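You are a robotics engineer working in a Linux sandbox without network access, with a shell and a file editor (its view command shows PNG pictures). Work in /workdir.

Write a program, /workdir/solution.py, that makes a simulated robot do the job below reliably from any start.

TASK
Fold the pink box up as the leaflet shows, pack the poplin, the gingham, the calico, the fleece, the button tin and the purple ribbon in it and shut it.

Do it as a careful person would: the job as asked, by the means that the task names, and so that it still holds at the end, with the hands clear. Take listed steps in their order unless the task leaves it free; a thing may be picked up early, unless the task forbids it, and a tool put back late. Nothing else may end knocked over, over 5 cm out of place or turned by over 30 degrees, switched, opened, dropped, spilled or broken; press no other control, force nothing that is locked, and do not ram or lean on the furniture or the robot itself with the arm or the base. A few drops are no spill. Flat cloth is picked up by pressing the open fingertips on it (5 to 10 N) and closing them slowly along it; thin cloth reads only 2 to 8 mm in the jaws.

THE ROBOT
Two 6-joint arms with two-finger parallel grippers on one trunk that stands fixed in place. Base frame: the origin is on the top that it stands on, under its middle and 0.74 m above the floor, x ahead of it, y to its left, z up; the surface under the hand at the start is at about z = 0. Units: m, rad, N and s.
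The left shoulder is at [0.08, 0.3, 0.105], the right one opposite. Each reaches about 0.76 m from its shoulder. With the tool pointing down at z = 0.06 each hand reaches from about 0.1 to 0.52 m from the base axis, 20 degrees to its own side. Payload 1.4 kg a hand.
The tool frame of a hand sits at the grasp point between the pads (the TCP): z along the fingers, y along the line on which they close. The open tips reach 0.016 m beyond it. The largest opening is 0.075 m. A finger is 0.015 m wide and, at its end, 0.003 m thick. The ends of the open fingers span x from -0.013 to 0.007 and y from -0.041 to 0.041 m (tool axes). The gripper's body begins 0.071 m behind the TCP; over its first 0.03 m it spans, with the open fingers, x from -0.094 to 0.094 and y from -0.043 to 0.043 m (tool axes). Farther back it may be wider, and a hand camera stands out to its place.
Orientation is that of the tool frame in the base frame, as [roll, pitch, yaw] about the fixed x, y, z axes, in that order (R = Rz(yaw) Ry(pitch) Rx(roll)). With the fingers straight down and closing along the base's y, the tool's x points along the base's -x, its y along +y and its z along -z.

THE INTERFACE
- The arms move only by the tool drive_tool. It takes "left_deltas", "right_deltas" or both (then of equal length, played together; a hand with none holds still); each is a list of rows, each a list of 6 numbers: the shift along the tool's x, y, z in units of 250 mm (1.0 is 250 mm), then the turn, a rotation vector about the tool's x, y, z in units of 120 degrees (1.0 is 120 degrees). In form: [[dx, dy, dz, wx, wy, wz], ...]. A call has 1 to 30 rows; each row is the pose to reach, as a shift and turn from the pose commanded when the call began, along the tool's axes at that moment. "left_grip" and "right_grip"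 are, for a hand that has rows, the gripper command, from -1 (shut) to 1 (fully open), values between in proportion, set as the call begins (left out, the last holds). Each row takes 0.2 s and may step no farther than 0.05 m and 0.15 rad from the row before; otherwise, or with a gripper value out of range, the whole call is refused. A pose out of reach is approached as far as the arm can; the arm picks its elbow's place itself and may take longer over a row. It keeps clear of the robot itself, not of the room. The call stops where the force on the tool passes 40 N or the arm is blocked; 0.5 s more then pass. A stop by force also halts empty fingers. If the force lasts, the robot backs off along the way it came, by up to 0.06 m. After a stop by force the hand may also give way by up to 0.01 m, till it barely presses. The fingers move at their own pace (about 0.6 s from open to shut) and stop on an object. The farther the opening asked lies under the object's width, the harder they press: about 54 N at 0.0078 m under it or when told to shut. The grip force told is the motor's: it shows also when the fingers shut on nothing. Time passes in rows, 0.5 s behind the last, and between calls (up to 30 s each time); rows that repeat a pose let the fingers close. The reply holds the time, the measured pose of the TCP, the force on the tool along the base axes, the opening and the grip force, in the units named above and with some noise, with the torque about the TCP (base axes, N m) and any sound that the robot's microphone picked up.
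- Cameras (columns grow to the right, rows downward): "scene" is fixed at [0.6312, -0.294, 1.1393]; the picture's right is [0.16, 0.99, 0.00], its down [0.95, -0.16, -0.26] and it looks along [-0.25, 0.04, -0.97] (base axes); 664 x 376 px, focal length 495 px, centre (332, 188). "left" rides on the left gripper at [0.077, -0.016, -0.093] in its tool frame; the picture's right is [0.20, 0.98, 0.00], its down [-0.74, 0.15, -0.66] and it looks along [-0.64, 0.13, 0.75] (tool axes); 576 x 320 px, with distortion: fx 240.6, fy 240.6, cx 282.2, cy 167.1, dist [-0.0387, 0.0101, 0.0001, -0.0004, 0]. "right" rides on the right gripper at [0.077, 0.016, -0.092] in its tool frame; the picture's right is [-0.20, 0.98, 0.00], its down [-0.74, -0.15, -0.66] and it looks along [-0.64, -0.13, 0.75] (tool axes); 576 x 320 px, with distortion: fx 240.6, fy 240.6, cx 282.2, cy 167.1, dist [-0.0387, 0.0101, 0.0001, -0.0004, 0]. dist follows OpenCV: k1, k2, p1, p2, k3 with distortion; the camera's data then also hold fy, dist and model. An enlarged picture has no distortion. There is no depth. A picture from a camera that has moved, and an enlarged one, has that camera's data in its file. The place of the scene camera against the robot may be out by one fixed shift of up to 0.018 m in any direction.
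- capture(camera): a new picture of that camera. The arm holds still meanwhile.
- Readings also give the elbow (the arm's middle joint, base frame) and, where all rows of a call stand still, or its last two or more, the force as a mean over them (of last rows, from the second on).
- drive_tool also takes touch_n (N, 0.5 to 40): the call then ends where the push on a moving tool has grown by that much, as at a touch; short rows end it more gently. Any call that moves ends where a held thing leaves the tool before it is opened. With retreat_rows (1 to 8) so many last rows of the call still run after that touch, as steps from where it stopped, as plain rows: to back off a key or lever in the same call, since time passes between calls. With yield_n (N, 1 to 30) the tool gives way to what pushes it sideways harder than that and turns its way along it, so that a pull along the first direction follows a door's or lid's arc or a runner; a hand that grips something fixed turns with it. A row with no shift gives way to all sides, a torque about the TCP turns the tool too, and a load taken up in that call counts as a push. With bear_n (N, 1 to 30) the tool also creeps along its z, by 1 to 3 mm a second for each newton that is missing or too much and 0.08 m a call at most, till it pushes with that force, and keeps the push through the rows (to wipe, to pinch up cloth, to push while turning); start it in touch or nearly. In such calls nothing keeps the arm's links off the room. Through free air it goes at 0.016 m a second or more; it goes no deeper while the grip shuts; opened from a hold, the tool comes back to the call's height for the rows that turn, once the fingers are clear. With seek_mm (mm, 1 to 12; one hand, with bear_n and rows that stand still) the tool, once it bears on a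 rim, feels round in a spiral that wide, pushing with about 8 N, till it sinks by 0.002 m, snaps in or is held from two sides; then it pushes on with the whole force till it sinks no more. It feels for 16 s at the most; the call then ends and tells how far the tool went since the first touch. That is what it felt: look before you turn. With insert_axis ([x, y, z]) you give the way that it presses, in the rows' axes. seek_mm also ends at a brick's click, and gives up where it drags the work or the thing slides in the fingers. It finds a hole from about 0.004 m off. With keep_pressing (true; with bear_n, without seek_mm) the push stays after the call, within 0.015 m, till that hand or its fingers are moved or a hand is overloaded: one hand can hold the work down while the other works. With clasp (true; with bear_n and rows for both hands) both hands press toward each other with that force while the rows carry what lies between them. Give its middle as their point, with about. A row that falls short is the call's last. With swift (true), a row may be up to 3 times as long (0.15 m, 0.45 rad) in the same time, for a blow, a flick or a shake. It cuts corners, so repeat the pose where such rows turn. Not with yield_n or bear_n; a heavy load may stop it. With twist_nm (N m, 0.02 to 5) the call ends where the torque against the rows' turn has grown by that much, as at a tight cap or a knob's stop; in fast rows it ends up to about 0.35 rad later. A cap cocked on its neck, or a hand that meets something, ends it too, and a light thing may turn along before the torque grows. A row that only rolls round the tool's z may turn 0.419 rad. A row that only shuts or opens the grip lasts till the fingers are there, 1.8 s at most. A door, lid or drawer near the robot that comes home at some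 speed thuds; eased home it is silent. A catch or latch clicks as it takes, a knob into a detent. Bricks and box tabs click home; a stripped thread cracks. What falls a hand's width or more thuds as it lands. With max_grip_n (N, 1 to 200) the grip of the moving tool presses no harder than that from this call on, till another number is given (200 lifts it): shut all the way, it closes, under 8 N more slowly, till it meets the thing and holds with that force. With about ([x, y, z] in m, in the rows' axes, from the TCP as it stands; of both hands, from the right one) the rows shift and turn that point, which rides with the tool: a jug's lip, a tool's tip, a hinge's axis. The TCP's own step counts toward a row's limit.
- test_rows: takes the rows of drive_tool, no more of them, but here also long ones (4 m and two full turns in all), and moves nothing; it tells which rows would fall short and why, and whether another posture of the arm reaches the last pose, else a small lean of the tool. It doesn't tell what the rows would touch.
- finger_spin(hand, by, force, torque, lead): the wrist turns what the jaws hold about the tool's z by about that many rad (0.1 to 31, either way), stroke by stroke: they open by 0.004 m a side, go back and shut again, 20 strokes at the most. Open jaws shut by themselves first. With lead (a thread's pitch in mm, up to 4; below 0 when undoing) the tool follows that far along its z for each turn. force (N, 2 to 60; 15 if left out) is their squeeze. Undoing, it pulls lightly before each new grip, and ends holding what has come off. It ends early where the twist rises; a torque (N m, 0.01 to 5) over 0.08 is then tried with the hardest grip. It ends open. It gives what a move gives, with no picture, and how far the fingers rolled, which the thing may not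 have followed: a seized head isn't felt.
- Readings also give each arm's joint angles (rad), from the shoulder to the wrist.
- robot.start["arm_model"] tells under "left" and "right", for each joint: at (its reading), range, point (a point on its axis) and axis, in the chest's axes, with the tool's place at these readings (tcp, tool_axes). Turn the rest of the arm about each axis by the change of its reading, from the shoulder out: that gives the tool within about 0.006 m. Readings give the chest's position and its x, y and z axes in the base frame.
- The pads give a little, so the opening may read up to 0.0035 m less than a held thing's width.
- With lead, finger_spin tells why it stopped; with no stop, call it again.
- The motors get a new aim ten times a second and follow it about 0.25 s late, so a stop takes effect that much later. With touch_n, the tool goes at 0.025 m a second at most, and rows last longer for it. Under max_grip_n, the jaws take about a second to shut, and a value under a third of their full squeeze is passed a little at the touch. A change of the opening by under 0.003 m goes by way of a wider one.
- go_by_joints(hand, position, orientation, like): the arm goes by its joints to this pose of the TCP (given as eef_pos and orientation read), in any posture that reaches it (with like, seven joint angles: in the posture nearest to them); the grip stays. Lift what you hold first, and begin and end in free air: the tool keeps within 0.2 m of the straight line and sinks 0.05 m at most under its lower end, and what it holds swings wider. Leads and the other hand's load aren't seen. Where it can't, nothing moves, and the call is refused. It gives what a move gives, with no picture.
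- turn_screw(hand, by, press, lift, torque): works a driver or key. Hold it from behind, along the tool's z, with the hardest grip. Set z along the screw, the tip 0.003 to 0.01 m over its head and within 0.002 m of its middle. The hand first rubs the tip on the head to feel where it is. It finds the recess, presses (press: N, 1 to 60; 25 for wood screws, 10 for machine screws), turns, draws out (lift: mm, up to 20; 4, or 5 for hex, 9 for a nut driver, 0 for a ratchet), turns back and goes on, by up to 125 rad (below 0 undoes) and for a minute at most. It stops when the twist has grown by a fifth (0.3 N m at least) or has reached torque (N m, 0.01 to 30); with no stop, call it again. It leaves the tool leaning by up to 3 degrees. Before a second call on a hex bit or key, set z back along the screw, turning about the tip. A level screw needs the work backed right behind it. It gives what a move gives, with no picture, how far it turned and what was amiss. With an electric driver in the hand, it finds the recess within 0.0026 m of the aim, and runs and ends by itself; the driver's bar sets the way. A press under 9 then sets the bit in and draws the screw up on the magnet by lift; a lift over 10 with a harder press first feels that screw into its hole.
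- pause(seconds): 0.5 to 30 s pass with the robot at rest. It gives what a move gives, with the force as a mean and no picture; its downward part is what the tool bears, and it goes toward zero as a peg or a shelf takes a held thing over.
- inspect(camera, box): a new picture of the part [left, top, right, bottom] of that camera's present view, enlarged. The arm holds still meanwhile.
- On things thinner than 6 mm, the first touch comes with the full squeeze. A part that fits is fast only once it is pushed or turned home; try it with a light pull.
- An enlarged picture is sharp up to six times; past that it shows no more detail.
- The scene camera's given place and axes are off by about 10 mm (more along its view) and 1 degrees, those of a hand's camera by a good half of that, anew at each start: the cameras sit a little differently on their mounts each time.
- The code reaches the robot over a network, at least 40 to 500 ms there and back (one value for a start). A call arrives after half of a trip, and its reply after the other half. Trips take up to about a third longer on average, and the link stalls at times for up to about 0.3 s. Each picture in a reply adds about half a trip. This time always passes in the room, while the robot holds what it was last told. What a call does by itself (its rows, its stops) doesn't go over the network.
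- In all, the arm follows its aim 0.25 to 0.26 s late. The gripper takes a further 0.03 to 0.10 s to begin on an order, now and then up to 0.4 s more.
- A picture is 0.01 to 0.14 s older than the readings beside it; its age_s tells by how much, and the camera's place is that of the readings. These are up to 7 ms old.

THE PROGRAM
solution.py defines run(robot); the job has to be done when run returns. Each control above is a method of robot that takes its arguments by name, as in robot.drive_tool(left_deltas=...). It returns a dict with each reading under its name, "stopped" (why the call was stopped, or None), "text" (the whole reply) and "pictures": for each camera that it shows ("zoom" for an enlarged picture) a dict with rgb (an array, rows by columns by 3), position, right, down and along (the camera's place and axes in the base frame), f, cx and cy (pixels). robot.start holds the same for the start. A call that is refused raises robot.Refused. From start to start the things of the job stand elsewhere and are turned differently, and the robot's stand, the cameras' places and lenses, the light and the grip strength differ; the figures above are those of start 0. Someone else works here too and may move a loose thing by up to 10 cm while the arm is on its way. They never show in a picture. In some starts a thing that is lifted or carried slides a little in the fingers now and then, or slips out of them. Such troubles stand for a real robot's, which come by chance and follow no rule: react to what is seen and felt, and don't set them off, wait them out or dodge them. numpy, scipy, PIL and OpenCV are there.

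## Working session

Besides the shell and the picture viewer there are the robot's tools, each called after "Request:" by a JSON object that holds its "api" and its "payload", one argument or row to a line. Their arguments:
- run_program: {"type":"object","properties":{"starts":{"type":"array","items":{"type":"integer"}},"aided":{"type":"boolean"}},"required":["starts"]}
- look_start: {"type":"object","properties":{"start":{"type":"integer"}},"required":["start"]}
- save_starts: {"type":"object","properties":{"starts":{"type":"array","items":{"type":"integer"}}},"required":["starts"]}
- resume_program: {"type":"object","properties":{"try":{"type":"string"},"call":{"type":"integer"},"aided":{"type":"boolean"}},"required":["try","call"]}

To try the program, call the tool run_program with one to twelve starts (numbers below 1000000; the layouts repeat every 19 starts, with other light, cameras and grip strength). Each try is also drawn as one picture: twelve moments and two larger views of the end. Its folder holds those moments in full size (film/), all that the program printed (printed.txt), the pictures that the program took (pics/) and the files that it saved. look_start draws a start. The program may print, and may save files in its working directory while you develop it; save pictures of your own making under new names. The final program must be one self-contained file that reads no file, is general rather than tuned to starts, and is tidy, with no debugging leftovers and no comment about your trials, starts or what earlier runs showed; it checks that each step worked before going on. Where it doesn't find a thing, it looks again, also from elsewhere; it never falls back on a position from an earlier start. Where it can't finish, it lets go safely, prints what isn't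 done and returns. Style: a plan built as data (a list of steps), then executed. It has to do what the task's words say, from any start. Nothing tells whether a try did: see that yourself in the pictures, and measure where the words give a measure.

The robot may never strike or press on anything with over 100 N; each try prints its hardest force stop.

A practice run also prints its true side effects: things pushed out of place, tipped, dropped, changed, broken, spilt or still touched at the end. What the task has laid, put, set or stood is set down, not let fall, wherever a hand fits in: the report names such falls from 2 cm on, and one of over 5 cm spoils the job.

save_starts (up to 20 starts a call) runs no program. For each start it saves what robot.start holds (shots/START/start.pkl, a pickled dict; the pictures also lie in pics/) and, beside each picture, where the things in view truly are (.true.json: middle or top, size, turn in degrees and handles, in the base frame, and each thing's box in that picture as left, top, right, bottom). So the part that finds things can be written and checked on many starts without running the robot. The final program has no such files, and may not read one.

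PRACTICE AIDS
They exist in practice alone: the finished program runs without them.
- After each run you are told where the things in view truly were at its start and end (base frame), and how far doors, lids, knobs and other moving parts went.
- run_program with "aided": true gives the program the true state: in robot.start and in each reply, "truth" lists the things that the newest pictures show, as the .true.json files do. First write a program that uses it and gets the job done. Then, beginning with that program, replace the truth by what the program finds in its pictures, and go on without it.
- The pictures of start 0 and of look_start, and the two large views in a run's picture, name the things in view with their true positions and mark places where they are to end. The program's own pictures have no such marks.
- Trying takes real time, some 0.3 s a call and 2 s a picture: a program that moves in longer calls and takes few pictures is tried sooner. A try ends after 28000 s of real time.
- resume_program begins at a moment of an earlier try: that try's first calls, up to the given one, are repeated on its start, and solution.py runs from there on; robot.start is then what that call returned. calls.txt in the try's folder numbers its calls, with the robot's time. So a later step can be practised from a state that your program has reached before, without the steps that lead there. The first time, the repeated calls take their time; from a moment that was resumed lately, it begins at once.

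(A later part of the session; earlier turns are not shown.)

Request:
{"api": "run_program", "payload": {
  "starts": [38,39,41,42,43,45,27,47,48,49,50,51],
  "aided": true
}}

```text
start 38: the program ran to its end; ended at 2780 s after 1344 calls; force stops 0; side effects: none; picture: runs/086_start38/film.png
truly, at the start (base frame, m): pink box middle [0.357, -0.29, 0.002], turned -179.0 degrees; poplin middle [0.311, 0.153, 0.016], turned -5.0 degrees; pink box inside top [0.357, -0.292, 0.003], turned -179.0 degrees; gingham middle [0.421, 0.137, 0.016], turned -10.0 degrees; calico middle [0.3, 0.076, 0.016], turned -11.0 degrees; fleece middle [0.411, 0.06, 0.016], turned -6.0 degrees; button tin middle [0.296, -0.003, 0.017], turned -8.0 degrees; purple ribbon middle [0.395, -0.016, 0.017], turned -8.0 degrees; pink box left side middle [0.479, -0.289, 0.002], turned to 0.0 degrees (shut 90.0, open 0.0); pink box back wall middle [0.358, -0.382, 0.002], turned to -0.0 degrees (shut 90.0, open 0.0); pink box front wall middle [0.356, -0.199, 0.002], turned to -0.0 degrees (shut 90.0, open 0.0); pink box left back ear middle [0.479, -0.379, 0.002], turned to 0.0 degrees (shut 90.0, open 0.0); pink box left front ear middle [0.477, -0.197, 0.002], turned to 0.0 degrees (shut 90.0, open 0.0); pink box wall top middle [0.356, -0.176, 0.002], turned to -0.0 degrees (shut 90.0, open 0.0); pink box inner wall middle [0.356, -0.154, 0.002], turned to 0.0 degrees (shut 90.0, open 0.0); pink box right side middle [0.236, -0.292, 0.002], turned to 0.0 degrees (shut 90.0, open 0.0)
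truly, at the end (base frame, m): pink box middle [0.312, -0.229, 0.002], turned -177.0 degrees; poplin middle [0.311, 0.153, 0.016], turned -5.0 degrees; pink box inside top [0.312, -0.231, 0.003], turned -177.0 degrees; gingham middle [0.421, 0.137, 0.016], turned -10.0 degrees; calico middle [0.3, 0.076, 0.016], turned -11.0 degrees; fleece middle [0.411, 0.06, 0.016], turned -6.0 degrees; button tin middle [0.296, -0.003, 0.017], turned -8.0 degrees; purple ribbon middle [0.395, -0.016, 0.017], turned -8.0 degrees; pink box right back ear middle [0.196, -0.327, 0.002], turned to 0.2 degrees (shut 90.0, open 0.0); pink box back wall middle [0.317, -0.321, 0.002], turned to 0.0 degrees (shut 90.0, open 0.0); pink box right side middle [0.191, -0.237, 0.002], turned to 0.3 degrees (shut 90.0, open 0.0); pink box right lid wing middle [0.211, -0.415, 0.002], turned to 0.0 degrees (shut 90.0, open 0.0); pink box lid middle [0.322, -0.406, 0.002], turned to -0.0 degrees (shut 90.0, open 0.0); pink box left back ear middle [0.437, -0.313, 0.002], turned to 0.1 degrees (shut 90.0, open 0.0); pink box front wall middle [0.306, -0.138, 0.002], turned to 0.5 degrees (shut 90.0, open 0.0); pink box right front ear middle [0.185, -0.144, 0.002], turned to 0.0 degrees (shut 90.0, open 0.0)
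truly, parts that move: pink box left side turns from 90 (shut) to 0 (open) degrees: 0 at the start, 0 to 0.2 on the way, 0.2 at the end; pink box back wall turns from 90 (shut) to 0 (open) degrees: -0 at the start, -0 to 0.1 on the way, 0 at the end; pink box front wall turns from 90 (shut) to 0 (open) degrees: -0 at the start, -0 to 0.6 on the way, 0.5 at the end; pink box left back ear turns from 90 (shut) to 0 (open) degrees: 0 at the start, 0 to 0.2 on the way, 0.1 at the end; pink box left front ear turns from 90 (shut) to 0 (open) degrees: 0 at the start, 0 to 0 on the way, 0 at the end; pink box wall top turns from 90 (shut) to 0 (open) degrees: -0 at the start, -0 to -0 on the way, -0 at the end; pink box inner wall turns from 90 (shut) to 0 (open) degrees: 0 at the start, 0 to 0 on the way, 0 at the end; pink box right side turns from 90 (shut) to 0 (open) degrees: 0 at the start, 0 to 0.3 on the way, 0.3 at the end

start 39: the program ran to its end; ended at 955 s after 481 calls; force stops 0; side effects: none; picture: runs/086_start39/film.png
truly, at the start (base frame, m): pink box middle [0.29, -0.253, 0.002], turned 83.0 degrees; poplin middle [0.37, 0.06, 0.016], turned -116.0 degrees; pink box inside top [0.288, -0.253, 0.003], turned 83.0 degrees; gingham middle [0.314, -0.037, 0.016], turned -121.0 degrees; calico middle [0.302, 0.099, 0.016], turned -122.0 degrees; fleece middle [0.246, 0.001, 0.016], turned -117.0 degrees; button tin middle [0.231, 0.132, 0.017], turned -119.0 degrees; purple ribbon middle [0.182, 0.044, 0.017], turned -119.0 degrees; pink box wall top middle [0.403, -0.267, 0.002], turned to -0.0 degrees (shut 90.0, open 0.0); pink box front wall middle [0.38, -0.264, 0.002], turned to -0.0 degrees (shut 90.0, open 0.0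); pink box inner wall middle [0.425, -0.269, 0.002], turned to 0.0 degrees (shut 90.0, open 0.0); pink box left front ear middle [0.367, -0.384, 0.002], turned to 0.0 degrees (shut 90.0, open 0.0); pink box left side middle [0.275, -0.373, 0.002], turned to 0.0 degrees (shut 90.0, open 0.0); pink box right front ear middle [0.396, -0.144, 0.002], turned to 0.0 degrees (shut 90.0, open 0.0); pink box right side middle [0.304, -0.133, 0.002], turned to 0.0 degrees (shut 90.0, open 0.0); pink box back wall middle [0.199, -0.242, 0.002], turned to -0.0 degrees (shut 90.0, open 0.0)
truly, at the end (base frame, m): pink box middle [0.422, -0.305, 0.002], turned 140.0 degrees; poplin middle [0.37, 0.06, 0.016], turned -116.0 degrees; pink box inside top [0.421, -0.306, 0.003], turned 140.0 degrees; gingham middle [0.314, -0.037, 0.016], turned -121.0 degrees; calico middle [0.302, 0.099, 0.016], turned -122.0 degrees; fleece middle [0.246, 0.001, 0.016], turned -117.0 degrees; button tin middle [0.231, 0.132, 0.017], turned -119.0 degrees; purple ribbon middle [0.182, 0.044, 0.017], turned -119.0 degrees; pink box right lid wing middle [0.235, -0.353, 0.066], turned to 1.4 degrees (shut 90.0, open 0.0); pink box right back ear middle [0.317, -0.306, 0.021], turned to 88.2 degrees (shut 90.0, open 0.0); pink box lid middle [0.321, -0.424, 0.065], turned to -0.3 degrees (shut 90.0, open 0.0); pink box right side middle [0.344, -0.239, 0.021], turned to 88.8 degrees (shut 90.0, open 0.0); pink box lid flap middle [0.292, -0.458, 0.117], turned to 88.6 degrees (shut 90.0, open 0.0); pink box back wall middle [0.365, -0.371, 0.013], turned to 36.8 degrees (shut 90.0, open 0.0); pink box right front ear middle [0.407, -0.202, 0.021], turned to 89.5 degrees (shut 90.0, open 0.0);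 pink box wall top middle [0.466, -0.253, 0.041], turned to 88.0 degrees (shut 90.0, open 0.0)
truly, parts that move: pink box wall top turns from 90 (shut) to 0 (open) degrees: -0 at the start, -0 to 98.4 on the way, 88 at the end; pink box front wall turns from 90 (shut) to 0 (open) degrees: -0 at the start, -0.3 to 90.7 on the way, 89.2 at the end; pink box inner wall turns from 90 (shut) to 0 (open) degrees: 0 at the start, 0 to 104.7 on the way, 91 at the end; pink box left front ear turns from 90 (shut) to 0 (open) degrees: 0 at the start, -28.3 to 151 on the way, 89.5 at the end; pink box left side turns from 90 (shut) to 0 (open) degrees: 0 at the start, 0 to 148.2 on the way, 88.7 at the end; pink box right front ear turns from 90 (shut) to 0 (open) degrees: 0 at the start, -27.8 to 149.6 on the way, 89.5 at the end; pink box right side turns from 90 (shut) to 0 (open) degrees: 0 at the start, 0 to 148 on the way, 88.8 at the end; pink box back wall turns from 90 (shut) to 0 (open) degrees: -0 at the start, -1.5 to 77.1 on the way, 36.8 at the end

start 41: the program ran to its end; ended at 456 s after 240 calls; force stops 0; side effects: none; picture: runs/086_start41/film.png
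truly, at the start (base frame, m): pink box middle [0.267, -0.255, 0.002], turned 95.0 degrees; poplin middle [0.402, 0.007, 0.016], turned -163.0 degrees; pink box inside top [0.265, -0.255, 0.003], turned 95.0 degrees; gingham middle [0.294, -0.019, 0.016], turned -168.0 degrees; calico middle [0.383, 0.083, 0.016], turned -169.0 degrees; fleece middle [0.274, 0.056, 0.016], turned -164.0 degrees; button tin middle [0.358, 0.157, 0.017], turned -166.0 degrees; purple ribbon middle [0.261, 0.132, 0.017], turned -166.0 degrees; pink box inner wall middle [0.403, -0.243, 0.002], turned to 0.0 degrees (shut 90.0, open 0.0); pink box wall top middle [0.381, -0.245, 0.002], turned to -0.0 degrees (shut 90.0, open 0.0); pink box front wall middle [0.358, -0.247, 0.002], turned to -0.0 degrees (shut 90.0, open 0.0); pink box left front ear middle [0.369, -0.368, 0.002], turned to 0.0 degrees (shut 90.0, open 0.0); pink box left side middle [0.277, -0.376, 0.002], turned to 0.0 degrees (shut 90.0, open 0.0); pink box right front ear middle [0.349, -0.127, 0.002], turned to 0.0 degrees (shut 90.0, open 0.0); pink box right side middle [0.256, -0.134, 0.002], turned to 0.0 degrees (shut 90.0, open 0.0); pink box back wall middle [0.176, -0.263, 0.002], turned to -0.0 degrees (shut 90.0, open 0.0)
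truly, at the end (base frame, m): pink box middle [0.351, -0.383, 0.002], turned -175.0 degrees; poplin middle [0.402, 0.007, 0.016], turned -163.0 degrees; pink box inside top [0.351, -0.384, 0.003], turned -175.0 degrees; gingham middle [0.294, -0.019, 0.016], turned -168.0 degrees; calico middle [0.383, 0.083, 0.016], turned -169.0 degrees; fleece middle [0.274, 0.056, 0.016], turned -164.0 degrees; button tin middle [0.358, 0.157, 0.017], turned -166.0 degrees; purple ribbon middle [0.261, 0.132, 0.017], turned -166.0 degrees; pink box right front ear middle [0.235, -0.301, 0.021], turned to -13.6 degrees (shut 90.0, open 0.0); pink box front wall middle [0.342, -0.292, 0.002], turned to 0.0 degrees (shut 90.0, open 0.0); pink box wall top middle [0.34, -0.269, 0.002], turned to -0.0 degrees (shut 90.0, open 0.0); pink box inner wall middle [0.338, -0.247, 0.002], turned to -0.0 degrees (shut 90.0, open 0.0); pink box right side middle [0.249, -0.392, 0.021], turned to 88.4 degrees (shut 90.0, open 0.0); pink box left front ear middle [0.45, -0.281, 0.02], turned to -13.4 degrees (shut 90.0, open 0.0); pink box left side middle [0.453, -0.373, 0.021], turned to 85.4 degrees (shut 90.0, open 0.0); pink box right back ear middle [0.252, -0.482, 0.021], turned to -13.9 degrees (shut 90.0, open 0.0)
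truly, parts that move: pink box inner wall turns from 90 (shut) to 0 (open) degrees: 0 at the start, 0 to 0 on the way, -0 at the end; pink box wall top turns from 90 (shut) to 0 (open) degrees: -0 at the start, -0 to -0 on the way, -0 at the end; pink box front wall turns from 90 (shut) to 0 (open) degrees: -0 at the start, -2.2 to -0 on the way, 0 at the end; pink box left front ear turns from 90 (shut) to 0 (open) degrees: 0 at the start, -27.8 to 0.2 on the way, -13.4 at the end; pink box left side turns from 90 (shut) to 0 (open) degrees: 0 at the start, 0 to 148 on the way, 85.4 at the end; pink box right front ear turns from 90 (shut) to 0 (open) degrees: 0 at the start, -28.3 to 0 on the way, -13.6 at the end; pink box right side turns from 90 (shut) to 0 (open) degrees: 0 at the start, 0 to 148.2 on the way, 88.4 at the end; pink box back wall turns from 90 (shut) to 0 (open) degrees: -0 at the start, -1.1 to 0.4 on the way, 0 at the end

start 42: the program ran to its end; ended at 180 s after 109 calls; force stops 0; side effects: none; picture: runs/086_start42/film.png
truly, at the start (base frame, m): pink box middle [0.268, -0.232, 0.002], turned 81.0 degrees; poplin middle [0.231, 0.073, 0.016], turned 84.0 degrees; pink box inside top [0.267, -0.232, 0.003], turned 81.0 degrees; gingham middle [0.249, 0.183, 0.016], turned 79.0 degrees; calico middle [0.308, 0.061, 0.016], turned 78.0 degrees; fleece middle [0.326, 0.171, 0.016], turned 83.0 degrees; button tin middle [0.386, 0.054, 0.017], turned 81.0 degrees; purple ribbon middle [0.401, 0.153, 0.017], turned 81.0 degrees; pink box inner wall middle [0.403, -0.254, 0.002], turned to 0.0 degrees (shut 90.0, open 0.0); pink box wall top middle [0.381, -0.25, 0.002], turned to -0.0 degrees (shut 90.0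, open 0.0); pink box front wall middle [0.358, -0.247, 0.002], turned to -0.0 degrees (shut 90.0, open 0.0); pink box left front ear middle [0.341, -0.366, 0.002], turned to 0.0 degrees (shut 90.0, open 0.0); pink box left side middle [0.249, -0.352, 0.002], turned to 0.0 degrees (shut 90.0, open 0.0); pink box right front ear middle [0.378, -0.127, 0.002], turned to 0.0 degrees (shut 90.0, open 0.0); goods board middle [0.317, 0.116, 0.004], turned 81.0 degrees; pink box right side middle [0.287, -0.113, 0.002], turned to 0.0 degrees (shut 90.0, open 0.0)
truly, at the end (base frame, m): pink box middle [0.27, -0.195, 0.002], turned 82.0 degrees; poplin middle [0.231, 0.073, 0.016], turned 84.0 degrees; pink box inside top [0.268, -0.195, 0.003], turned 82.0 degrees; gingham middle [0.249, 0.183, 0.016], turned 79.0 degrees; calico middle [0.308, 0.061, 0.016], turned 78.0 degrees; fleece middle [0.326, 0.171, 0.016], turned 83.0 degrees; button tin middle [0.386, 0.054, 0.017], turned 81.0 degrees; purple ribbon middle [0.401, 0.153, 0.017], turned 81.0 degrees; pink box left side middle [0.252, -0.315, 0.002], turned to 0.1 degrees (shut 90.0, open 0.0); pink box left back ear middle [0.163, -0.302, 0.002], turned to 0.2 degrees (shut 90.0, open 0.0); pink box left front ear middle [0.344, -0.328, 0.002], turned to 0.0 degrees (shut 90.0, open 0.0); pink box back wall middle [0.179, -0.182, 0.002], turned to 0.0 degrees (shut 90.0, open 0.0); pink box front wall middle [0.36, -0.208, 0.002], turned to 0.2 degrees (shut 90.0, open 0.0); pink box wall top middle [0.383, -0.211, 0.002], turned to -0.0 degrees (shut 90.0, open 0.0); pink box left lid wing middle [0.076, -0.28, 0.002], turned to 0.0 degrees (shut 90.0, open 0.0); pink box inner wall middle [0.405, -0.214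, 0.002], turned to -0.0 degrees (shut 90.0, open 0.0)
truly, parts that move: pink box inner wall turns from 90 (shut) to 0 (open) degrees: 0 at the start, 0 to 0 on the way, -0 at the end; pink box wall top turns from 90 (shut) to 0 (open) degrees: -0 at the start, -0 to -0 on the way, -0 at the end; pink box front wall turns from 90 (shut) to 0 (open) degrees: -0 at the start, -0 to 0.2 on the way, 0.2 at the end; pink box left front ear turns from 90 (shut) to 0 (open) degrees: 0 at the start, 0 to 0 on the way, 0 at the end; pink box left side turns from 90 (shut) to 0 (open) degrees: 0 at the start, 0 to 0.1 on the way, 0.1 at the end; pink box right front ear turns from 90 (shut) to 0 (open) degrees: 0 at the start, 0 to 0 on the way, 0 at the end; pink box right side turns from 90 (shut) to 0 (open) degrees: 0 at the start, 0 to 0.1 on the way, 0.1 at the end; pink box back wall turns from 90 (shut) to 0 (open) degrees: -0 at the start, -0 to 0.1 on the way, 0 at the end

start 43: the program ran to its end; ended at 492 s after 248 calls; force stops 0; side effects: none; picture: runs/086_start43/film.png
truly, at the start (base frame, m): pink box middle [0.337, -0.27, 0.002], turned 71.0 degrees; poplin middle [0.226, 0.141, 0.016], turned 5.0 degrees; pink box inside top [0.335, -0.269, 0.003], turned 71.0 degrees; gingham middle [0.338, 0.144, 0.016], turned 0.0 degrees; calico middle [0.229, 0.063, 0.016], turned -1.0 degrees; fleece middle [0.341, 0.066, 0.016], turned 4.0 degrees; button tin middle [0.238, -0.015, 0.017], turned 2.0 degrees; purple ribbon middle [0.338, -0.011, 0.017], turned 2.0 degrees; pink box front wall middle [0.423, -0.3, 0.002], turned to -0.0 degrees (shut 90.0, open 0.0); pink box wall top middle [0.445, -0.307, 0.002], turned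 to -0.0 degrees (shut 90.0, open 0.0); pink box inner wall middle [0.466, -0.314, 0.002], turned to 0.0 degrees (shut 90.0, open 0.0); pink box left front ear middle [0.385, -0.414, 0.002], turned to 0.0 degrees (shut 90.0, open 0.0); pink box right front ear middle [0.464, -0.186, 0.002], turned to 0.0 degrees (shut 90.0, open 0.0); pink box left side middle [0.298, -0.385, 0.002], turned to 0.0 degrees (shut 90.0, open 0.0); pink box right side middle [0.376, -0.155, 0.002], turned to 0.0 degrees (shut 90.0, open 0.0); pink box back wall middle [0.251, -0.24, 0.002], turned to -0.0 degrees (shut 90.0, open 0.0)
truly, at the end (base frame, m): pink box middle [0.337, -0.27, 0.002], turned 71.0 degrees; poplin middle [0.226, 0.141, 0.016], turned 5.0 degrees; pink box inside top [0.335, -0.269, 0.003], turned 71.0 degrees; gingham middle [0.338, 0.144, 0.016], turned 0.0 degrees; calico middle [0.229, 0.063, 0.016], turned -1.0 degrees; fleece middle [0.341, 0.066, 0.016], turned 4.0 degrees; button tin middle [0.238, -0.015, 0.017], turned 2.0 degrees; purple ribbon middle [0.338, -0.011, 0.017], turned 2.0 degrees; pink box left front ear middle [0.385, -0.414, 0.002], turned to 0.0 degrees (shut 90.0, open 0.0); pink box left side middle [0.298, -0.385, 0.002], turned to 0.0 degrees (shut 90.0, open 0.0); leaflet middle [0.099, -0.701, 0.133], turned 84.0 degrees; pink box left back ear middle [0.212, -0.355, 0.002], turned to 0.0 degrees (shut 90.0, open 0.0); pink box front wall middle [0.423, -0.3, 0.002], turned to -0.0 degrees (shut 90.0, open 0.0); pink box wall top middle [0.445, -0.307, 0.002], turned to -0.0 degrees (shut 90.0, open 0.0); pink box inner wall middle [0.466, -0.314, 0.002], turned to 0.0 degrees (shut 90.0, open 0.0); pink box left lid wing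 middle [0.131, -0.317, 0.002], turned to 0.0 degrees (shut 90.0, open 0.0)
truly, parts that move: pink box front wall turns from 90 (shut) to 0 (open) degrees: -0 at the start, -0 to -0 on the way, -0 at the end; pink box wall top turns from 90 (shut) to 0 (open) degrees: -0 at the start, -0 to -0 on the way, -0 at the end; pink box inner wall turns from 90 (shut) to 0 (open) degrees: 0 at the start, 0 to 0 on the way, 0 at the end; pink box left front ear turns from 90 (shut) to 0 (open) degrees: 0 at the start, 0 to 0 on the way, 0 at the end; pink box right front ear turns from 90 (shut) to 0 (open) degrees: 0 at the start, 0 to 0 on the way, 0 at the end; pink box left side turns from 90 (shut) to 0 (open) degrees: 0 at the start, 0 to 0 on the way, 0 at the end; pink box right side turns from 90 (shut) to 0 (open) degrees: 0 at the start, 0 to 0 on the way, 0 at the end; pink box back wall turns from 90 (shut) to 0 (open) degrees: -0 at the start, -0 to -0 on the way, -0 at the end

start 45: the program ran to its end; ended at 998 s after 558 calls; force stops 1, the hardest at 40 N; side effects: none; picture: runs/086_start45/film.png
truly, at the start (base frame, m): pink box middle [0.293, -0.303, 0.002], turned -157.0 degrees; poplin middle [0.285, 0.23, 0.016], turned -27.0 degrees; pink box inside top [0.293, -0.304, 0.003], turned -157.0 degrees; gingham middle [0.382, 0.173, 0.016], turned -32.0 degrees; calico middle [0.246, 0.162, 0.016], turned -33.0 degrees; fleece middle [0.343, 0.106, 0.016], turned -28.0 degrees; button tin middle [0.213, 0.091, 0.017], turned -30.0 degrees; purple ribbon middle [0.299, 0.042, 0.017], turned -30.0 degrees; pink box left side middle [0.405, -0.256, 0.002], turned to 0.0 degrees (shut 90.0, open 0.0); pink box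 left back ear middle [0.439, -0.339, 0.002], turned to 0.0 degrees (shut 90.0, open 0.0); pink box back wall middle [0.328, -0.387, 0.002], turned to -0.0 degrees (shut 90.0, open 0.0); pink box left front ear middle [0.369, -0.171, 0.002], turned to 0.0 degrees (shut 90.0, open 0.0); pink box left lid wing middle [0.465, -0.425, 0.002], turned to 0.0 degrees (shut 90.0, open 0.0); pink box front wall middle [0.258, -0.218, 0.002], turned to -0.0 degrees (shut 90.0, open 0.0); pink box lid middle [0.361, -0.466, 0.002], turned to 0.0 degrees (shut 90.0, open 0.0); pink box wall top middle [0.249, -0.197, 0.002], turned to -0.0 degrees (shut 90.0, open 0.0)
truly, at the end (base frame, m): pink box middle [0.362, -0.39, 0.002], turned -174.0 degrees; poplin middle [0.285, 0.23, 0.016], turned -27.0 degrees; pink box inside top [0.363, -0.392, 0.003], turned -174.0 degrees; gingham middle [0.382, 0.173, 0.016], turned -32.0 degrees; calico middle [0.246, 0.162, 0.016], turned -33.0 degrees; fleece middle [0.343, 0.106, 0.016], turned -28.0 degrees; button tin middle [0.213, 0.091, 0.017], turned -30.0 degrees; purple ribbon middle [0.299, 0.042, 0.017], turned -30.0 degrees; pink box inner wall middle [0.355, -0.311, 0.041], turned to 63.0 degrees (shut 90.0, open 0.0); pink box wall top middle [0.353, -0.292, 0.033], turned to 56.1 degrees (shut 90.0, open 0.0); pink box front wall middle [0.354, -0.305, 0.015], turned to 44.9 degrees (shut 90.0, open 0.0); pink box right front ear middle [0.277, -0.328, 0.023], turned to 86.3 degrees (shut 90.0, open 0.0); pink box left front ear middle [0.433, -0.313, 0.021], turned to 86.4 degrees (shut 90.0, open 0.0); pink box right side middle [0.26, -0.4, 0.021], turned to 85.1 degrees (shut 90.0, open 0.0); pink box left side middle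 [0.464, -0.38, 0.021], turned to 88.8 degrees (shut 90.0, open 0.0); pink box back wall middle [0.371, -0.481, 0.002], turned to -0.0 degrees (shut 90.0, open 0.0)
truly, parts that move: pink box left side turns from 90 (shut) to 0 (open) degrees: 0 at the start, 0 to 148.5 on the way, 88.8 at the end; pink box left back ear turns from 90 (shut) to 0 (open) degrees: 0 at the start, -30.9 to 0.4 on the way, -15 at the end; pink box back wall turns from 90 (shut) to 0 (open) degrees: -0 at the start, -1.5 to 1.6 on the way, -0 at the end; pink box left front ear turns from 90 (shut) to 0 (open) degrees: 0 at the start, -30.2 to 151.7 on the way, 86.4 at the end; pink box left lid wing turns from 90 (shut) to 0 (open) degrees: 0 at the start, 0 to 0.4 on the way, 0.3 at the end; pink box front wall turns from 90 (shut) to 0 (open) degrees: -0 at the start, -0.5 to 89.7 on the way, 44.9 at the end; pink box lid turns from 90 (shut) to 0 (open) degrees: 0 at the start, -0.3 to 0 on the way, -0.1 at the end; pink box wall top turns from 90 (shut) to 0 (open) degrees: -0 at the start, -0 to 98 on the way, 56.1 at the end

start 27: the program ran to its end; ended at 1859 s after 917 calls; force stops 0; side effects: none; picture: runs/086_start27/film.png
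truly, at the start (base frame, m): pink box middle [0.258, -0.328, 0.002], turned -157.0 degrees; poplin middle [0.27, 0.071, 0.016], turned 113.0 degrees; gingham middle [0.232, 0.177, 0.016], turned 108.0 degrees; calico middle [0.343, 0.098, 0.016], turned 107.0 degrees; fleece middle [0.305, 0.204, 0.016], turned 112.0 degrees; button tin middle [0.414, 0.13, 0.017], turned 110.0 degrees; purple ribbon middle [0.38, 0.224, 0.017], turned 110.0 degrees; pink box left side middle [0.369, -0.28, 0.002], turned to 0.0 degrees (shut 90.0, open 0.0); pink box left back ear middle [0.405, -0.363, 0.002], turned to 0.0 degrees (shut 90.0, open 0.0); pink box left front ear middle [0.333, -0.195, 0.002], turned to 0.0 degrees (shut 90.0, open 0.0); pink box back wall middle [0.294, -0.412, 0.002], turned to -0.0 degrees (shut 90.0, open 0.0); pink box left lid wing middle [0.432, -0.449, 0.002], turned to 0.0 degrees (shut 90.0, open 0.0); goods board middle [0.324, 0.151, 0.004], turned 110.0 degrees; pink box front wall middle [0.222, -0.244, 0.002], turned to -0.0 degrees (shut 90.0, open 0.0); pink box wall top middle [0.213, -0.223, 0.002], turned to -0.0 degrees (shut 90.0, open 0.0); pink box lid middle [0.328, -0.491, 0.002], turned to 0.0 degrees (shut 90.0, open 0.0)
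truly, at the end (base frame, m): pink box middle [0.313, -0.17, 0.002], turned -94.0 degrees; poplin middle [0.315, -0.23, 0.011], turned -3.0 degrees; pink box inside top [0.315, -0.17, 0.003], turned -94.0 degrees; gingham middle [0.313, -0.229, 0.027], turned -1.0 degrees; calico middle [0.325, -0.173, 0.011], turned -3.0 degrees; fleece middle [0.32, -0.171, 0.027], turned -4.0 degrees; button tin middle [0.298, -0.111, 0.012], turned 72.0 degrees; purple ribbon middle [0.354, -0.114, 0.012], turned 65.0 degrees; pink box right lid wing middle [0.309, -0.268, 0.024], turned to 87.0 degrees (shut 90.0, open 0.0); pink box right side middle [0.306, -0.272, 0.021], turned to 89.0 degrees (shut 90.0, open 0.0); pink box lid middle [0.318, -0.171, 0.039], turned to 90.8 degrees (shut 90.0, open 0.0); pink box wall top middle [0.245, -0.165, 0.041], turned to 88.5 degrees (shut 90.0, open 0.0); pink box right back ear middle [0.375, -0.255, 0.021], turned to 90.0 degrees (shut 90.0, open 0.0); pink box lid flap middle [0.252, -0.166, 0.022], turned to 89.6 degrees (shut 90.0, open 0.0); pink box inner wall middle [0.249, -0.166, 0.022], turned to 90.5 degrees (shut 90.0, open 0.0); pink box front wall middle [0.242, -0.165, 0.021], turned to 89.2 degrees (shut 90.0, open 0.0)
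truly, parts that move: pink box left side turns from 90 (shut) to 0 (open) degrees: 0 at the start, 0 to 149.1 on the way, 89 at the end; pink box left back ear turns from 90 (shut) to 0 (open) degrees: 0 at the start, -33.4 to 151.6 on the way, 90.1 at the end; pink box left front ear turns from 90 (shut) to 0 (open) degrees: 0 at the start, -32.7 to 152 on the way, 89.5 at the end; pink box back wall turns from 90 (shut) to 0 (open) degrees: -0 at the start, -1 to 90.7 on the way, 90.6 at the end; pink box left lid wing turns from 90 (shut) to 0 (open) degrees: 0 at the start, 0 to 94.5 on the way, 86 at the end; pink box front wall turns from 90 (shut) to 0 (open) degrees: -0 at the start, -0.1 to 89.6 on the way, 89.2 at the end; pink box wall top turns from 90 (shut) to 0 (open) degrees: -0 at the start, -0 to 98 on the way, 88.5 at the end; pink box lid turns from 90 (shut) to 0 (open) degrees: 0 at the start, -0.7 to 90.8 on the way, 90.8 at the end

start 47: the program ran to its end; ended at 3190 s after 1331 calls; force stops 0; side effects: none; picture: runs/086_start47/film.png
truly, at the start (base frame, m): pink box middle [0.255, -0.36, 0.002], turned 170.0 degrees; poplin middle [0.14, 0.035, 0.016], turned 10.0 degrees; pink box inside top [0.255, -0.362, 0.003], turned 170.0 degrees; gingham middle [0.251, 0.047, 0.016], turned 5.0 degrees; calico middle [0.149, -0.042, 0.016], turned 4.0 degrees; fleece middle [0.261, -0.03, 0.016], turned 9.0 degrees; button tin middle [0.165, -0.119, 0.017], turned 7.0 degrees; purple ribbon middle [0.264, -0.107, 0.017], turned 7.0 degrees; pink box left front ear middle [0.39, -0.29, 0.002], turned to 0.0 degrees (shut 90.0, open 0.0); pink box left side middle [0.375, -0.381, 0.002], turned to 0.0 degrees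 (shut 90.0, open 0.0); pink box front wall middle [0.271, -0.27, 0.002], turned to -0.0 degrees (shut 90.0, open 0.0); pink box wall top middle [0.275, -0.247, 0.002], turned to -0.0 degrees (shut 90.0, open 0.0); pink box inner wall middle [0.278, -0.225, 0.002], turned to 0.0 degrees (shut 90.0, open 0.0); pink box left back ear middle [0.359, -0.47, 0.002], turned to 0.0 degrees (shut 90.0, open 0.0); pink box back wall middle [0.24, -0.45, 0.002], turned to -0.0 degrees (shut 90.0, open 0.0); pink box right front ear middle [0.152, -0.248, 0.002], turned to 0.0 degrees (shut 90.0, open 0.0)
truly, at the end (base frame, m): pink box middle [0.353, -0.321, 0.002], turned 173.0 degrees; poplin middle [0.14, 0.035, 0.016], turned 10.0 degrees; pink box inside top [0.352, -0.323, 0.003], turned 173.0 degrees; gingham middle [0.251, 0.047, 0.016], turned 5.0 degrees; calico middle [0.149, -0.042, 0.016], turned 4.0 degrees; fleece middle [0.261, -0.03, 0.016], turned 9.0 degrees; button tin middle [0.165, -0.119, 0.017], turned 7.0 degrees; purple ribbon middle [0.264, -0.107, 0.017], turned 7.0 degrees; pink box right front ear middle [0.244, -0.214, 0.002], turned to -0.0 degrees (shut 90.0, open 0.0); pink box right side middle [0.232, -0.306, 0.002], turned to 0.2 degrees (shut 90.0, open 0.0); pink box front wall middle [0.364, -0.231, 0.002], turned to 0.3 degrees (shut 90.0, open 0.0); pink box wall top middle [0.367, -0.208, 0.002], turned to -0.0 degrees (shut 90.0, open 0.0); pink box inner wall middle [0.37, -0.186, 0.002], turned to -0.0 degrees (shut 90.0, open 0.0); pink box right back ear middle [0.221, -0.396, 0.002], turned to 0.2 degrees (shut 90.0, open 0.0); pink box back wall middle [0.341, -0.412, 0.002], turned to 0.0 degrees (shut 90.0, open 0.0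); pink box left front ear middle [0.484, -0.245, 0.002], turned to -0.0 degrees (shut 90.0, open 0.0)
truly, parts that move: pink box left front ear turns from 90 (shut) to 0 (open) degrees: 0 at the start, 0 to 0 on the way, -0 at the end; pink box left side turns from 90 (shut) to 0 (open) degrees: 0 at the start, 0 to 0.3 on the way, 0.2 at the end; pink box front wall turns from 90 (shut) to 0 (open) degrees: -0 at the start, -0 to 0.4 on the way, 0.3 at the end; pink box wall top turns from 90 (shut) to 0 (open) degrees: -0 at the start, -0 to -0 on the way, -0 at the end; pink box inner wall turns from 90 (shut) to 0 (open) degrees: 0 at the start, 0 to 0 on the way, -0 at the end; pink box left back ear turns from 90 (shut) to 0 (open) degrees: 0 at the start, 0 to 0.2 on the way, 0.2 at the end; pink box back wall turns from 90 (shut) to 0 (open) degrees: -0 at the start, -0 to 0.1 on the way, 0 at the end; pink box right front ear turns from 90 (shut) to 0 (open) degrees: 0 at the start, 0 to 0 on the way, -0 at the end

start 48: the program ran to its end; ended at 855 s after 480 calls; force stops 0; side effects: none; picture: runs/086_start48/film.png
truly, at the start (base frame, m): pink box middle [0.371, -0.375, 0.002], turned -161.0 degrees; poplin middle [0.372, 0.08, 0.016], turned -107.0 degrees; pink box inside top [0.371, -0.376, 0.003], turned -161.0 degrees; gingham middle [0.333, -0.025, 0.016], turned -112.0 degrees; calico middle [0.298, 0.107, 0.016], turned -113.0 degrees; fleece middle [0.259, 0.002, 0.016], turned -108.0 degrees; button tin middle [0.223, 0.128, 0.017], turned -110.0 degrees; purple ribbon middle [0.189, 0.034, 0.017], turned -110.0 degrees; pink box front wall middle [0.341, -0.288, 0.002], turned to -0.0 degrees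 (shut 90.0, open 0.0); pink box wall top middle [0.334, -0.267, 0.002], turned to -0.0 degrees (shut 90.0, open 0.0); pink box left front ear middle [0.455, -0.248, 0.002], turned to 0.0 degrees (shut 90.0, open 0.0); pink box inner wall middle [0.327, -0.246, 0.002], turned to 0.0 degrees (shut 90.0, open 0.0); pink box left side middle [0.485, -0.336, 0.002], turned to 0.0 degrees (shut 90.0, open 0.0); pink box back wall middle [0.4, -0.461, 0.002], turned to -0.0 degrees (shut 90.0, open 0.0); pink box left back ear middle [0.514, -0.421, 0.002], turned to 0.0 degrees (shut 90.0, open 0.0); pink box right side middle [0.256, -0.414, 0.002], turned to 0.0 degrees (shut 90.0, open 0.0)
truly, at the end (base frame, m): pink box middle [0.357, -0.436, 0.002], turned -173.0 degrees; poplin middle [0.372, 0.08, 0.016], turned -107.0 degrees; pink box inside top [0.357, -0.438, 0.003], turned -173.0 degrees; gingham middle [0.333, -0.025, 0.016], turned -112.0 degrees; calico middle [0.298, 0.107, 0.016], turned -113.0 degrees; fleece middle [0.259, 0.002, 0.016], turned -108.0 degrees; button tin middle [0.223, 0.128, 0.017], turned -110.0 degrees; purple ribbon middle [0.189, 0.034, 0.017], turned -110.0 degrees; pink box left side middle [0.464, -0.423, 0.02], turned to 71.7 degrees (shut 90.0, open 0.0); pink box left front ear middle [0.433, -0.359, 0.028], turned to 90.6 degrees (shut 90.0, open 0.0); pink box left back ear middle [0.48, -0.512, 0.018], turned to -15.4 degrees (shut 90.0, open 0.0); pink box inner wall middle [0.345, -0.342, 0.039], turned to 42.6 degrees (shut 90.0, open 0.0); pink box front wall middle [0.346, -0.347, 0.01], turned to 24.5 degrees (shut 90.0, open 0.0); pink box back wall middle [0.367, -0.527, 0.002], turned to -0.1 degrees (shut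 90.0, open 0.0); pink box wall top middle [0.344, -0.33, 0.021], turned to 63.1 degrees (shut 90.0, open 0.0); pink box left lid wing middle [0.489, -0.602, 0.002], turned to 0.5 degrees (shut 90.0, open 0.0)
truly, parts that move: pink box front wall turns from 90 (shut) to 0 (open) degrees: -0 at the start, -0.2 to 90.8 on the way, 24.5 at the end; pink box wall top turns from 90 (shut) to 0 (open) degrees: -0 at the start, -0 to 113.1 on the way, 63.1 at the end; pink box left front ear turns from 90 (shut) to 0 (open) degrees: 0 at the start, -31.2 to 151.8 on the way, 90.6 at the end; pink box inner wall turns from 90 (shut) to 0 (open) degrees: 0 at the start, 0 to 81.5 on the way, 42.6 at the end; pink box left side turns from 90 (shut) to 0 (open) degrees: 0 at the start, 0 to 148.8 on the way, 71.7 at the end; pink box back wall turns from 90 (shut) to 0 (open) degrees: -0 at the start, -1.5 to 2.1 on the way, -0.1 at the end; pink box left back ear turns from 90 (shut) to 0 (open) degrees: 0 at the start, -31.9 to 0.3 on the way, -15.4 at the end; pink box right side turns from 90 (shut) to 0 (open) degrees: 0 at the start, 0 to 148.4 on the way, 71.5 at the end

start 49: the program ran to its end; ended at 313 s after 176 calls; force stops 0; side effects: none; picture: runs/086_start49/film.png
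truly, at the start (base frame, m): pink box middle [0.315, -0.271, 0.002], turned 99.0 degrees; poplin middle [0.289, -0.027, 0.016], turned 138.0 degrees; gingham middle [0.211, 0.054, 0.016], turned 133.0 degrees; calico middle [0.345, 0.028, 0.016], turned 132.0 degrees; fleece middle [0.267, 0.109, 0.016], turned 137.0 degrees; button tin middle [0.396, 0.087, 0.017], turned 135.0 degrees; purple ribbon middle [0.326, 0.158, 0.017], turned 135.0 degrees; pink box front wall middle [0.405, -0.257, 0.002], turned to -0.0 degrees (shut 90.0, open 0.0); pink box wall top middle [0.427, -0.253, 0.002], turned to -0.0 degrees (shut 90.0, open 0.0); pink box inner wall middle [0.449, -0.25, 0.002], turned to 0.0 degrees (shut 90.0, open 0.0); pink box left front ear middle [0.425, -0.376, 0.002], turned to 0.0 degrees (shut 90.0, open 0.0); pink box left side middle [0.333, -0.39, 0.002], turned to 0.0 degrees (shut 90.0, open 0.0); pink box right front ear middle [0.387, -0.137, 0.002], turned to 0.0 degrees (shut 90.0, open 0.0); pink box back wall middle [0.224, -0.285, 0.002], turned to -0.0 degrees (shut 90.0, open 0.0); pink box right side middle [0.296, -0.151, 0.002], turned to 0.0 degrees (shut 90.0, open 0.0); pink box left back ear middle [0.244, -0.404, 0.002], turned to 0.0 degrees (shut 90.0, open 0.0)
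truly, at the end (base frame, m): pink box middle [0.538, -0.319, 0.002], turned 91.0 degrees; poplin middle [0.289, -0.027, 0.016], turned 138.0 degrees; pink box inside top [0.536, -0.319, 0.003], turned 91.0 degrees; gingham middle [0.211, 0.054, 0.016], turned 133.0 degrees; calico middle [0.345, 0.028, 0.016], turned 132.0 degrees; fleece middle [0.267, 0.109, 0.016], turned 137.0 degrees; button tin middle [0.396, 0.087, 0.017], turned 135.0 degrees; purple ribbon middle [0.326, 0.158, 0.017], turned 135.0 degrees; pink box back wall middle [0.446, -0.321, 0.002], turned to -0.4 degrees (shut 90.0, open 0.0); pink box lid middle [0.36, -0.323, 0.002], turned to -0.0 degrees (shut 90.0, open 0.0); pink box right back ear middle [0.445, -0.212, 0.02], turned to 0.3 degrees (shut 90.0, open 0.0); pink box left back ear middle [0.449, -0.43, 0.02], turned to 0.4 degrees (shut 90.0, open 0.0); pink box right side middle [0.536, -0.21, 0.02], turned to 66.3 degrees (shut 90.0, open 0.0); pink box right lid wing middle [0.356, -0.211, 0.002], turned to 0.1 degrees (shut 90.0, open 0.0); pink box left side middle [0.54, -0.429, 0.019], turned to 65.8 degrees (shut 90.0, open 0.0); pink box left lid wing middle [0.36, -0.434, 0.002], turned to 0.2 degrees (shut 90.0, open 0.0)
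truly, parts that move: pink box front wall turns from 90 (shut) to 0 (open) degrees: -0 at the start, -0.3 to 0.2 on the way, -0.3 at the end; pink box wall top turns from 90 (shut) to 0 (open) degrees: -0 at the start, -0 to -0 on the way, -0 at the end; pink box inner wall turns from 90 (shut) to 0 (open) degrees: 0 at the start, 0 to 0 on the way, -0 at the end; pink box left front ear turns from 90 (shut) to 0 (open) degrees: 0 at the start, 0 to 0 on the way, 0 at the end; pink box left side turns from 90 (shut) to 0 (open) degrees: 0 at the start, 0 to 116.4 on the way, 65.8 at the end; pink box right front ear turns from 90 (shut) to 0 (open) degrees: 0 at the start, 0 to 0 on the way, 0 at the end; pink box back wall turns from 90 (shut) to 0 (open) degrees: -0 at the start, -1.4 to -0 on the way, -0.4 at the end; pink box right side turns from 90 (shut) to 0 (open) degrees: 0 at the start, 0 to 116.4 on the way, 66.3 at the end

start 50: the program ran to its end; ended at 1299 s after 722 calls; force stops 1, the hardest at 40 N; side effects: none; picture: runs/086_start50/film.png
truly, at the start (base frame, m): pink box middle [0.339, -0.307, 0.002], turned 81.0 degrees; poplin middle [0.307, -0.052, 0.016], turned -152.0 degrees; pink box inside top [0.337, -0.307, 0.003], turned 81.0 degrees; gingham middle [0.205, -0.098, 0.016], turned -157.0 degrees; calico middle [0.275, 0.018, 0.016], turned -158.0 degrees; fleece middle [0.173, -0.027, 0.016], turned -153.0 degrees; button tin middle [0.237, 0.087, 0.017], turned -155.0 degrees; purple ribbon middle [0.146, 0.045, 0.017], turned -155.0 degrees; pink box front wall middle [0.429, -0.322, 0.002], turned to -0.0 degrees (shut 90.0, open 0.0); pink box wall top middle [0.452, -0.325, 0.002], turned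 to -0.0 degrees (shut 90.0, open 0.0); pink box inner wall middle [0.474, -0.329, 0.002], turned to 0.0 degrees (shut 90.0, open 0.0); pink box right front ear middle [0.45, -0.203, 0.002], turned to 0.0 degrees (shut 90.0, open 0.0); pink box right side middle [0.359, -0.187, 0.002], turned to 0.0 degrees (shut 90.0, open 0.0); pink box left front ear middle [0.411, -0.441, 0.002], turned to 0.0 degrees (shut 90.0, open 0.0); pink box back wall middle [0.249, -0.292, 0.002], turned to -0.0 degrees (shut 90.0, open 0.0); pink box left side middle [0.32, -0.427, 0.002], turned to 0.0 degrees (shut 90.0, open 0.0)
truly, at the end (base frame, m): pink box middle [0.32, -0.243, 0.002], turned -94.0 degrees; poplin middle [0.333, -0.183, 0.011], turned 176.0 degrees; pink box inside top [0.321, -0.243, 0.003], turned -94.0 degrees; gingham middle [0.332, -0.184, 0.027], turned 176.0 degrees; calico middle [0.33, -0.242, 0.011], turned 176.0 degrees; fleece middle [0.326, -0.241, 0.027], turned 176.0 degrees; button tin middle [0.296, -0.299, 0.012], turned 99.0 degrees; purple ribbon middle [0.351, -0.302, 0.012], turned 124.0 degrees; pink box lid flap middle [0.266, -0.239, 0.088], turned to 89.2 degrees (shut 90.0, open 0.0); pink box right lid wing middle [0.316, -0.341, 0.059], turned to 86.0 degrees (shut 90.0, open 0.0); pink box lid middle [0.332, -0.244, 0.071], turned to 62.1 degrees (shut 90.0, open 0.0); pink box wall top middle [0.251, -0.238, 0.041], turned to 88.7 degrees (shut 90.0, open 0.0); pink box right side middle [0.312, -0.345, 0.021], turned to 88.8 degrees (shut 90.0, open 0.0); pink box inner wall middle [0.255, -0.238, 0.022], turned to 90.3 degrees (shut 90.0, open 0.0); pink box front wall middle [0.248, -0.238, 0.021], turned to 89.2 degrees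 (shut 90.0, open 0.0); pink box right back ear middle [0.382, -0.327, 0.021], turned to 90.0 degrees (shut 90.0, open 0.0)
truly, parts that move: pink box front wall turns from 90 (shut) to 0 (open) degrees: -0 at the start, -0.2 to 89.9 on the way, 89.2 at the end; pink box wall top turns from 90 (shut) to 0 (open) degrees: -0 at the start, -0 to 98.1 on the way, 88.7 at the end; pink box inner wall turns from 90 (shut) to 0 (open) degrees: 0 at the start, 0 to 109.6 on the way, 90.3 at the end; pink box right front ear turns from 90 (shut) to 0 (open) degrees: 0 at the start, -27.8 to 150.2 on the way, 89.5 at the end; pink box right side turns from 90 (shut) to 0 (open) degrees: 0 at the start, 0 to 147.9 on the way, 88.8 at the end; pink box left front ear turns from 90 (shut) to 0 (open) degrees: 0 at the start, -28.2 to 151.4 on the way, 89.5 at the end; pink box back wall turns from 90 (shut) to 0 (open) degrees: -0 at the start, -1.5 to 77.2 on the way, 33.2 at the end; pink box left side turns from 90 (shut) to 0 (open) degrees: 0 at the start, 0 to 148.1 on the way, 88.8 at the end

start 51: the program ran to its end; ended at 713 s after 315 calls; force stops 0; side effects: none; picture: runs/086_start51/film.png
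truly, at the start (base frame, m): pink box middle [0.338, -0.276, 0.002], turned -158.0 degrees; poplin middle [0.132, 0.081, 0.016], turned 36.0 degrees; pink box inside top [0.338, -0.277, 0.003], turned -158.0 degrees; gingham middle [0.227, 0.141, 0.016], turned 31.0 degrees; calico middle [0.175, 0.015, 0.016], turned 30.0 degrees; fleece middle [0.269, 0.076, 0.016], turned 35.0 degrees; button tin middle [0.223, -0.047, 0.017], turned 33.0 degrees; purple ribbon middle [0.306, 0.008, 0.017], turned 33.0 degrees; pink box back wall middle [0.373, -0.36, 0.002], turned to -0.0 degrees (shut 90.0, open 0.0); pink box left side middle [0.45, -0.23, 0.002], turned to 0.0 degrees (shut 90.0, open 0.0); pink box left back ear middle [0.484, -0.313, 0.002], turned to 0.0 degrees (shut 90.0, open 0.0); pink box front wall middle [0.303, -0.192, 0.002], turned to -0.0 degrees (shut 90.0, open 0.0); pink box lid middle [0.406, -0.44, 0.002], turned to -0.0 degrees (shut 90.0, open 0.0); pink box left lid wing middle [0.51, -0.399, 0.002], turned to 0.0 degrees (shut 90.0, open 0.0); pink box left front ear middle [0.414, -0.144, 0.002], turned to 0.0 degrees (shut 90.0, open 0.0); pink box wall top middle [0.294, -0.17, 0.002], turned to -0.0 degrees (shut 90.0, open 0.0)
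truly, at the end (base frame, m): pink box middle [0.262, -0.257, 0.002], turned -155.0 degrees; poplin middle [0.132, 0.081, 0.016], turned 36.0 degrees; pink box inside top [0.263, -0.259, 0.003], turned -155.0 degrees; gingham middle [0.227, 0.141, 0.016], turned 31.0 degrees; calico middle [0.175, 0.015, 0.016], turned 30.0 degrees; fleece middle [0.269, 0.076, 0.016], turned 35.0 degrees; button tin middle [0.223, -0.047, 0.017], turned 33.0 degrees; purple ribbon middle [0.306, 0.008, 0.017], turned 33.0 degrees; pink box front wall middle [0.224, -0.174, 0.002], turned to 0.2 degrees (shut 90.0, open 0.0); pink box wall top middle [0.214, -0.153, 0.002], turned to -0.0 degrees (shut 90.0, open 0.0); pink box inner wall middle [0.205, -0.133, 0.002], turned to -0.0 degrees (shut 90.0, open 0.0); pink box left front ear middle [0.333, -0.122, 0.002], turned to -0.0 degrees (shut 90.0, open 0.0); pink box left side middle [0.372, -0.206, 0.002], turned to 0.2 degrees (shut 90.0, open 0.0); pink box right front ear middle [0.113, -0.224, 0.002], turned to -0.0 degrees (shut 90.0, open 0.0); pink box right side middle [0.152, -0.308, 0.002], turned to 0.3 degrees (shut 90.0, open 0.0); pink box back wall middle [0.3, -0.34, 0.002], turned to 0.0 degrees (shut 90.0, open 0.0)
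truly, parts that move: pink box back wall turns from 90 (shut) to 0 (open) degrees: -0 at the start, -0 to 0.1 on the way, 0 at the end; pink box left side turns from 90 (shut) to 0 (open) degrees: 0 at the start, 0 to 0.2 on the way, 0.2 at the end; pink box left back ear turns from 90 (shut) to 0 (open) degrees: 0 at the start, 0 to 0.3 on the way, 0.3 at the end; pink box front wall turns from 90 (shut) to 0 (open) degrees: -0 at the start, -0 to 0.3 on the way, 0.2 at the end; pink box lid turns from 90 (shut) to 0 (open) degrees: -0 at the start, -0.1 to -0 on the way, -0 at the end; pink box left lid wing turns from 90 (shut) to 0 (open) degrees: 0 at the start, 0 to 0.1 on the way, 0.1 at the end; pink box left front ear turns from 90 (shut) to 0 (open) degrees: 0 at the start, 0 to 0 on the way, -0 at the end; pink box wall top turns from 90 (shut) to 0 (open) degrees: -0 at the start, -0 to -0 on the way, -0 at the end
```

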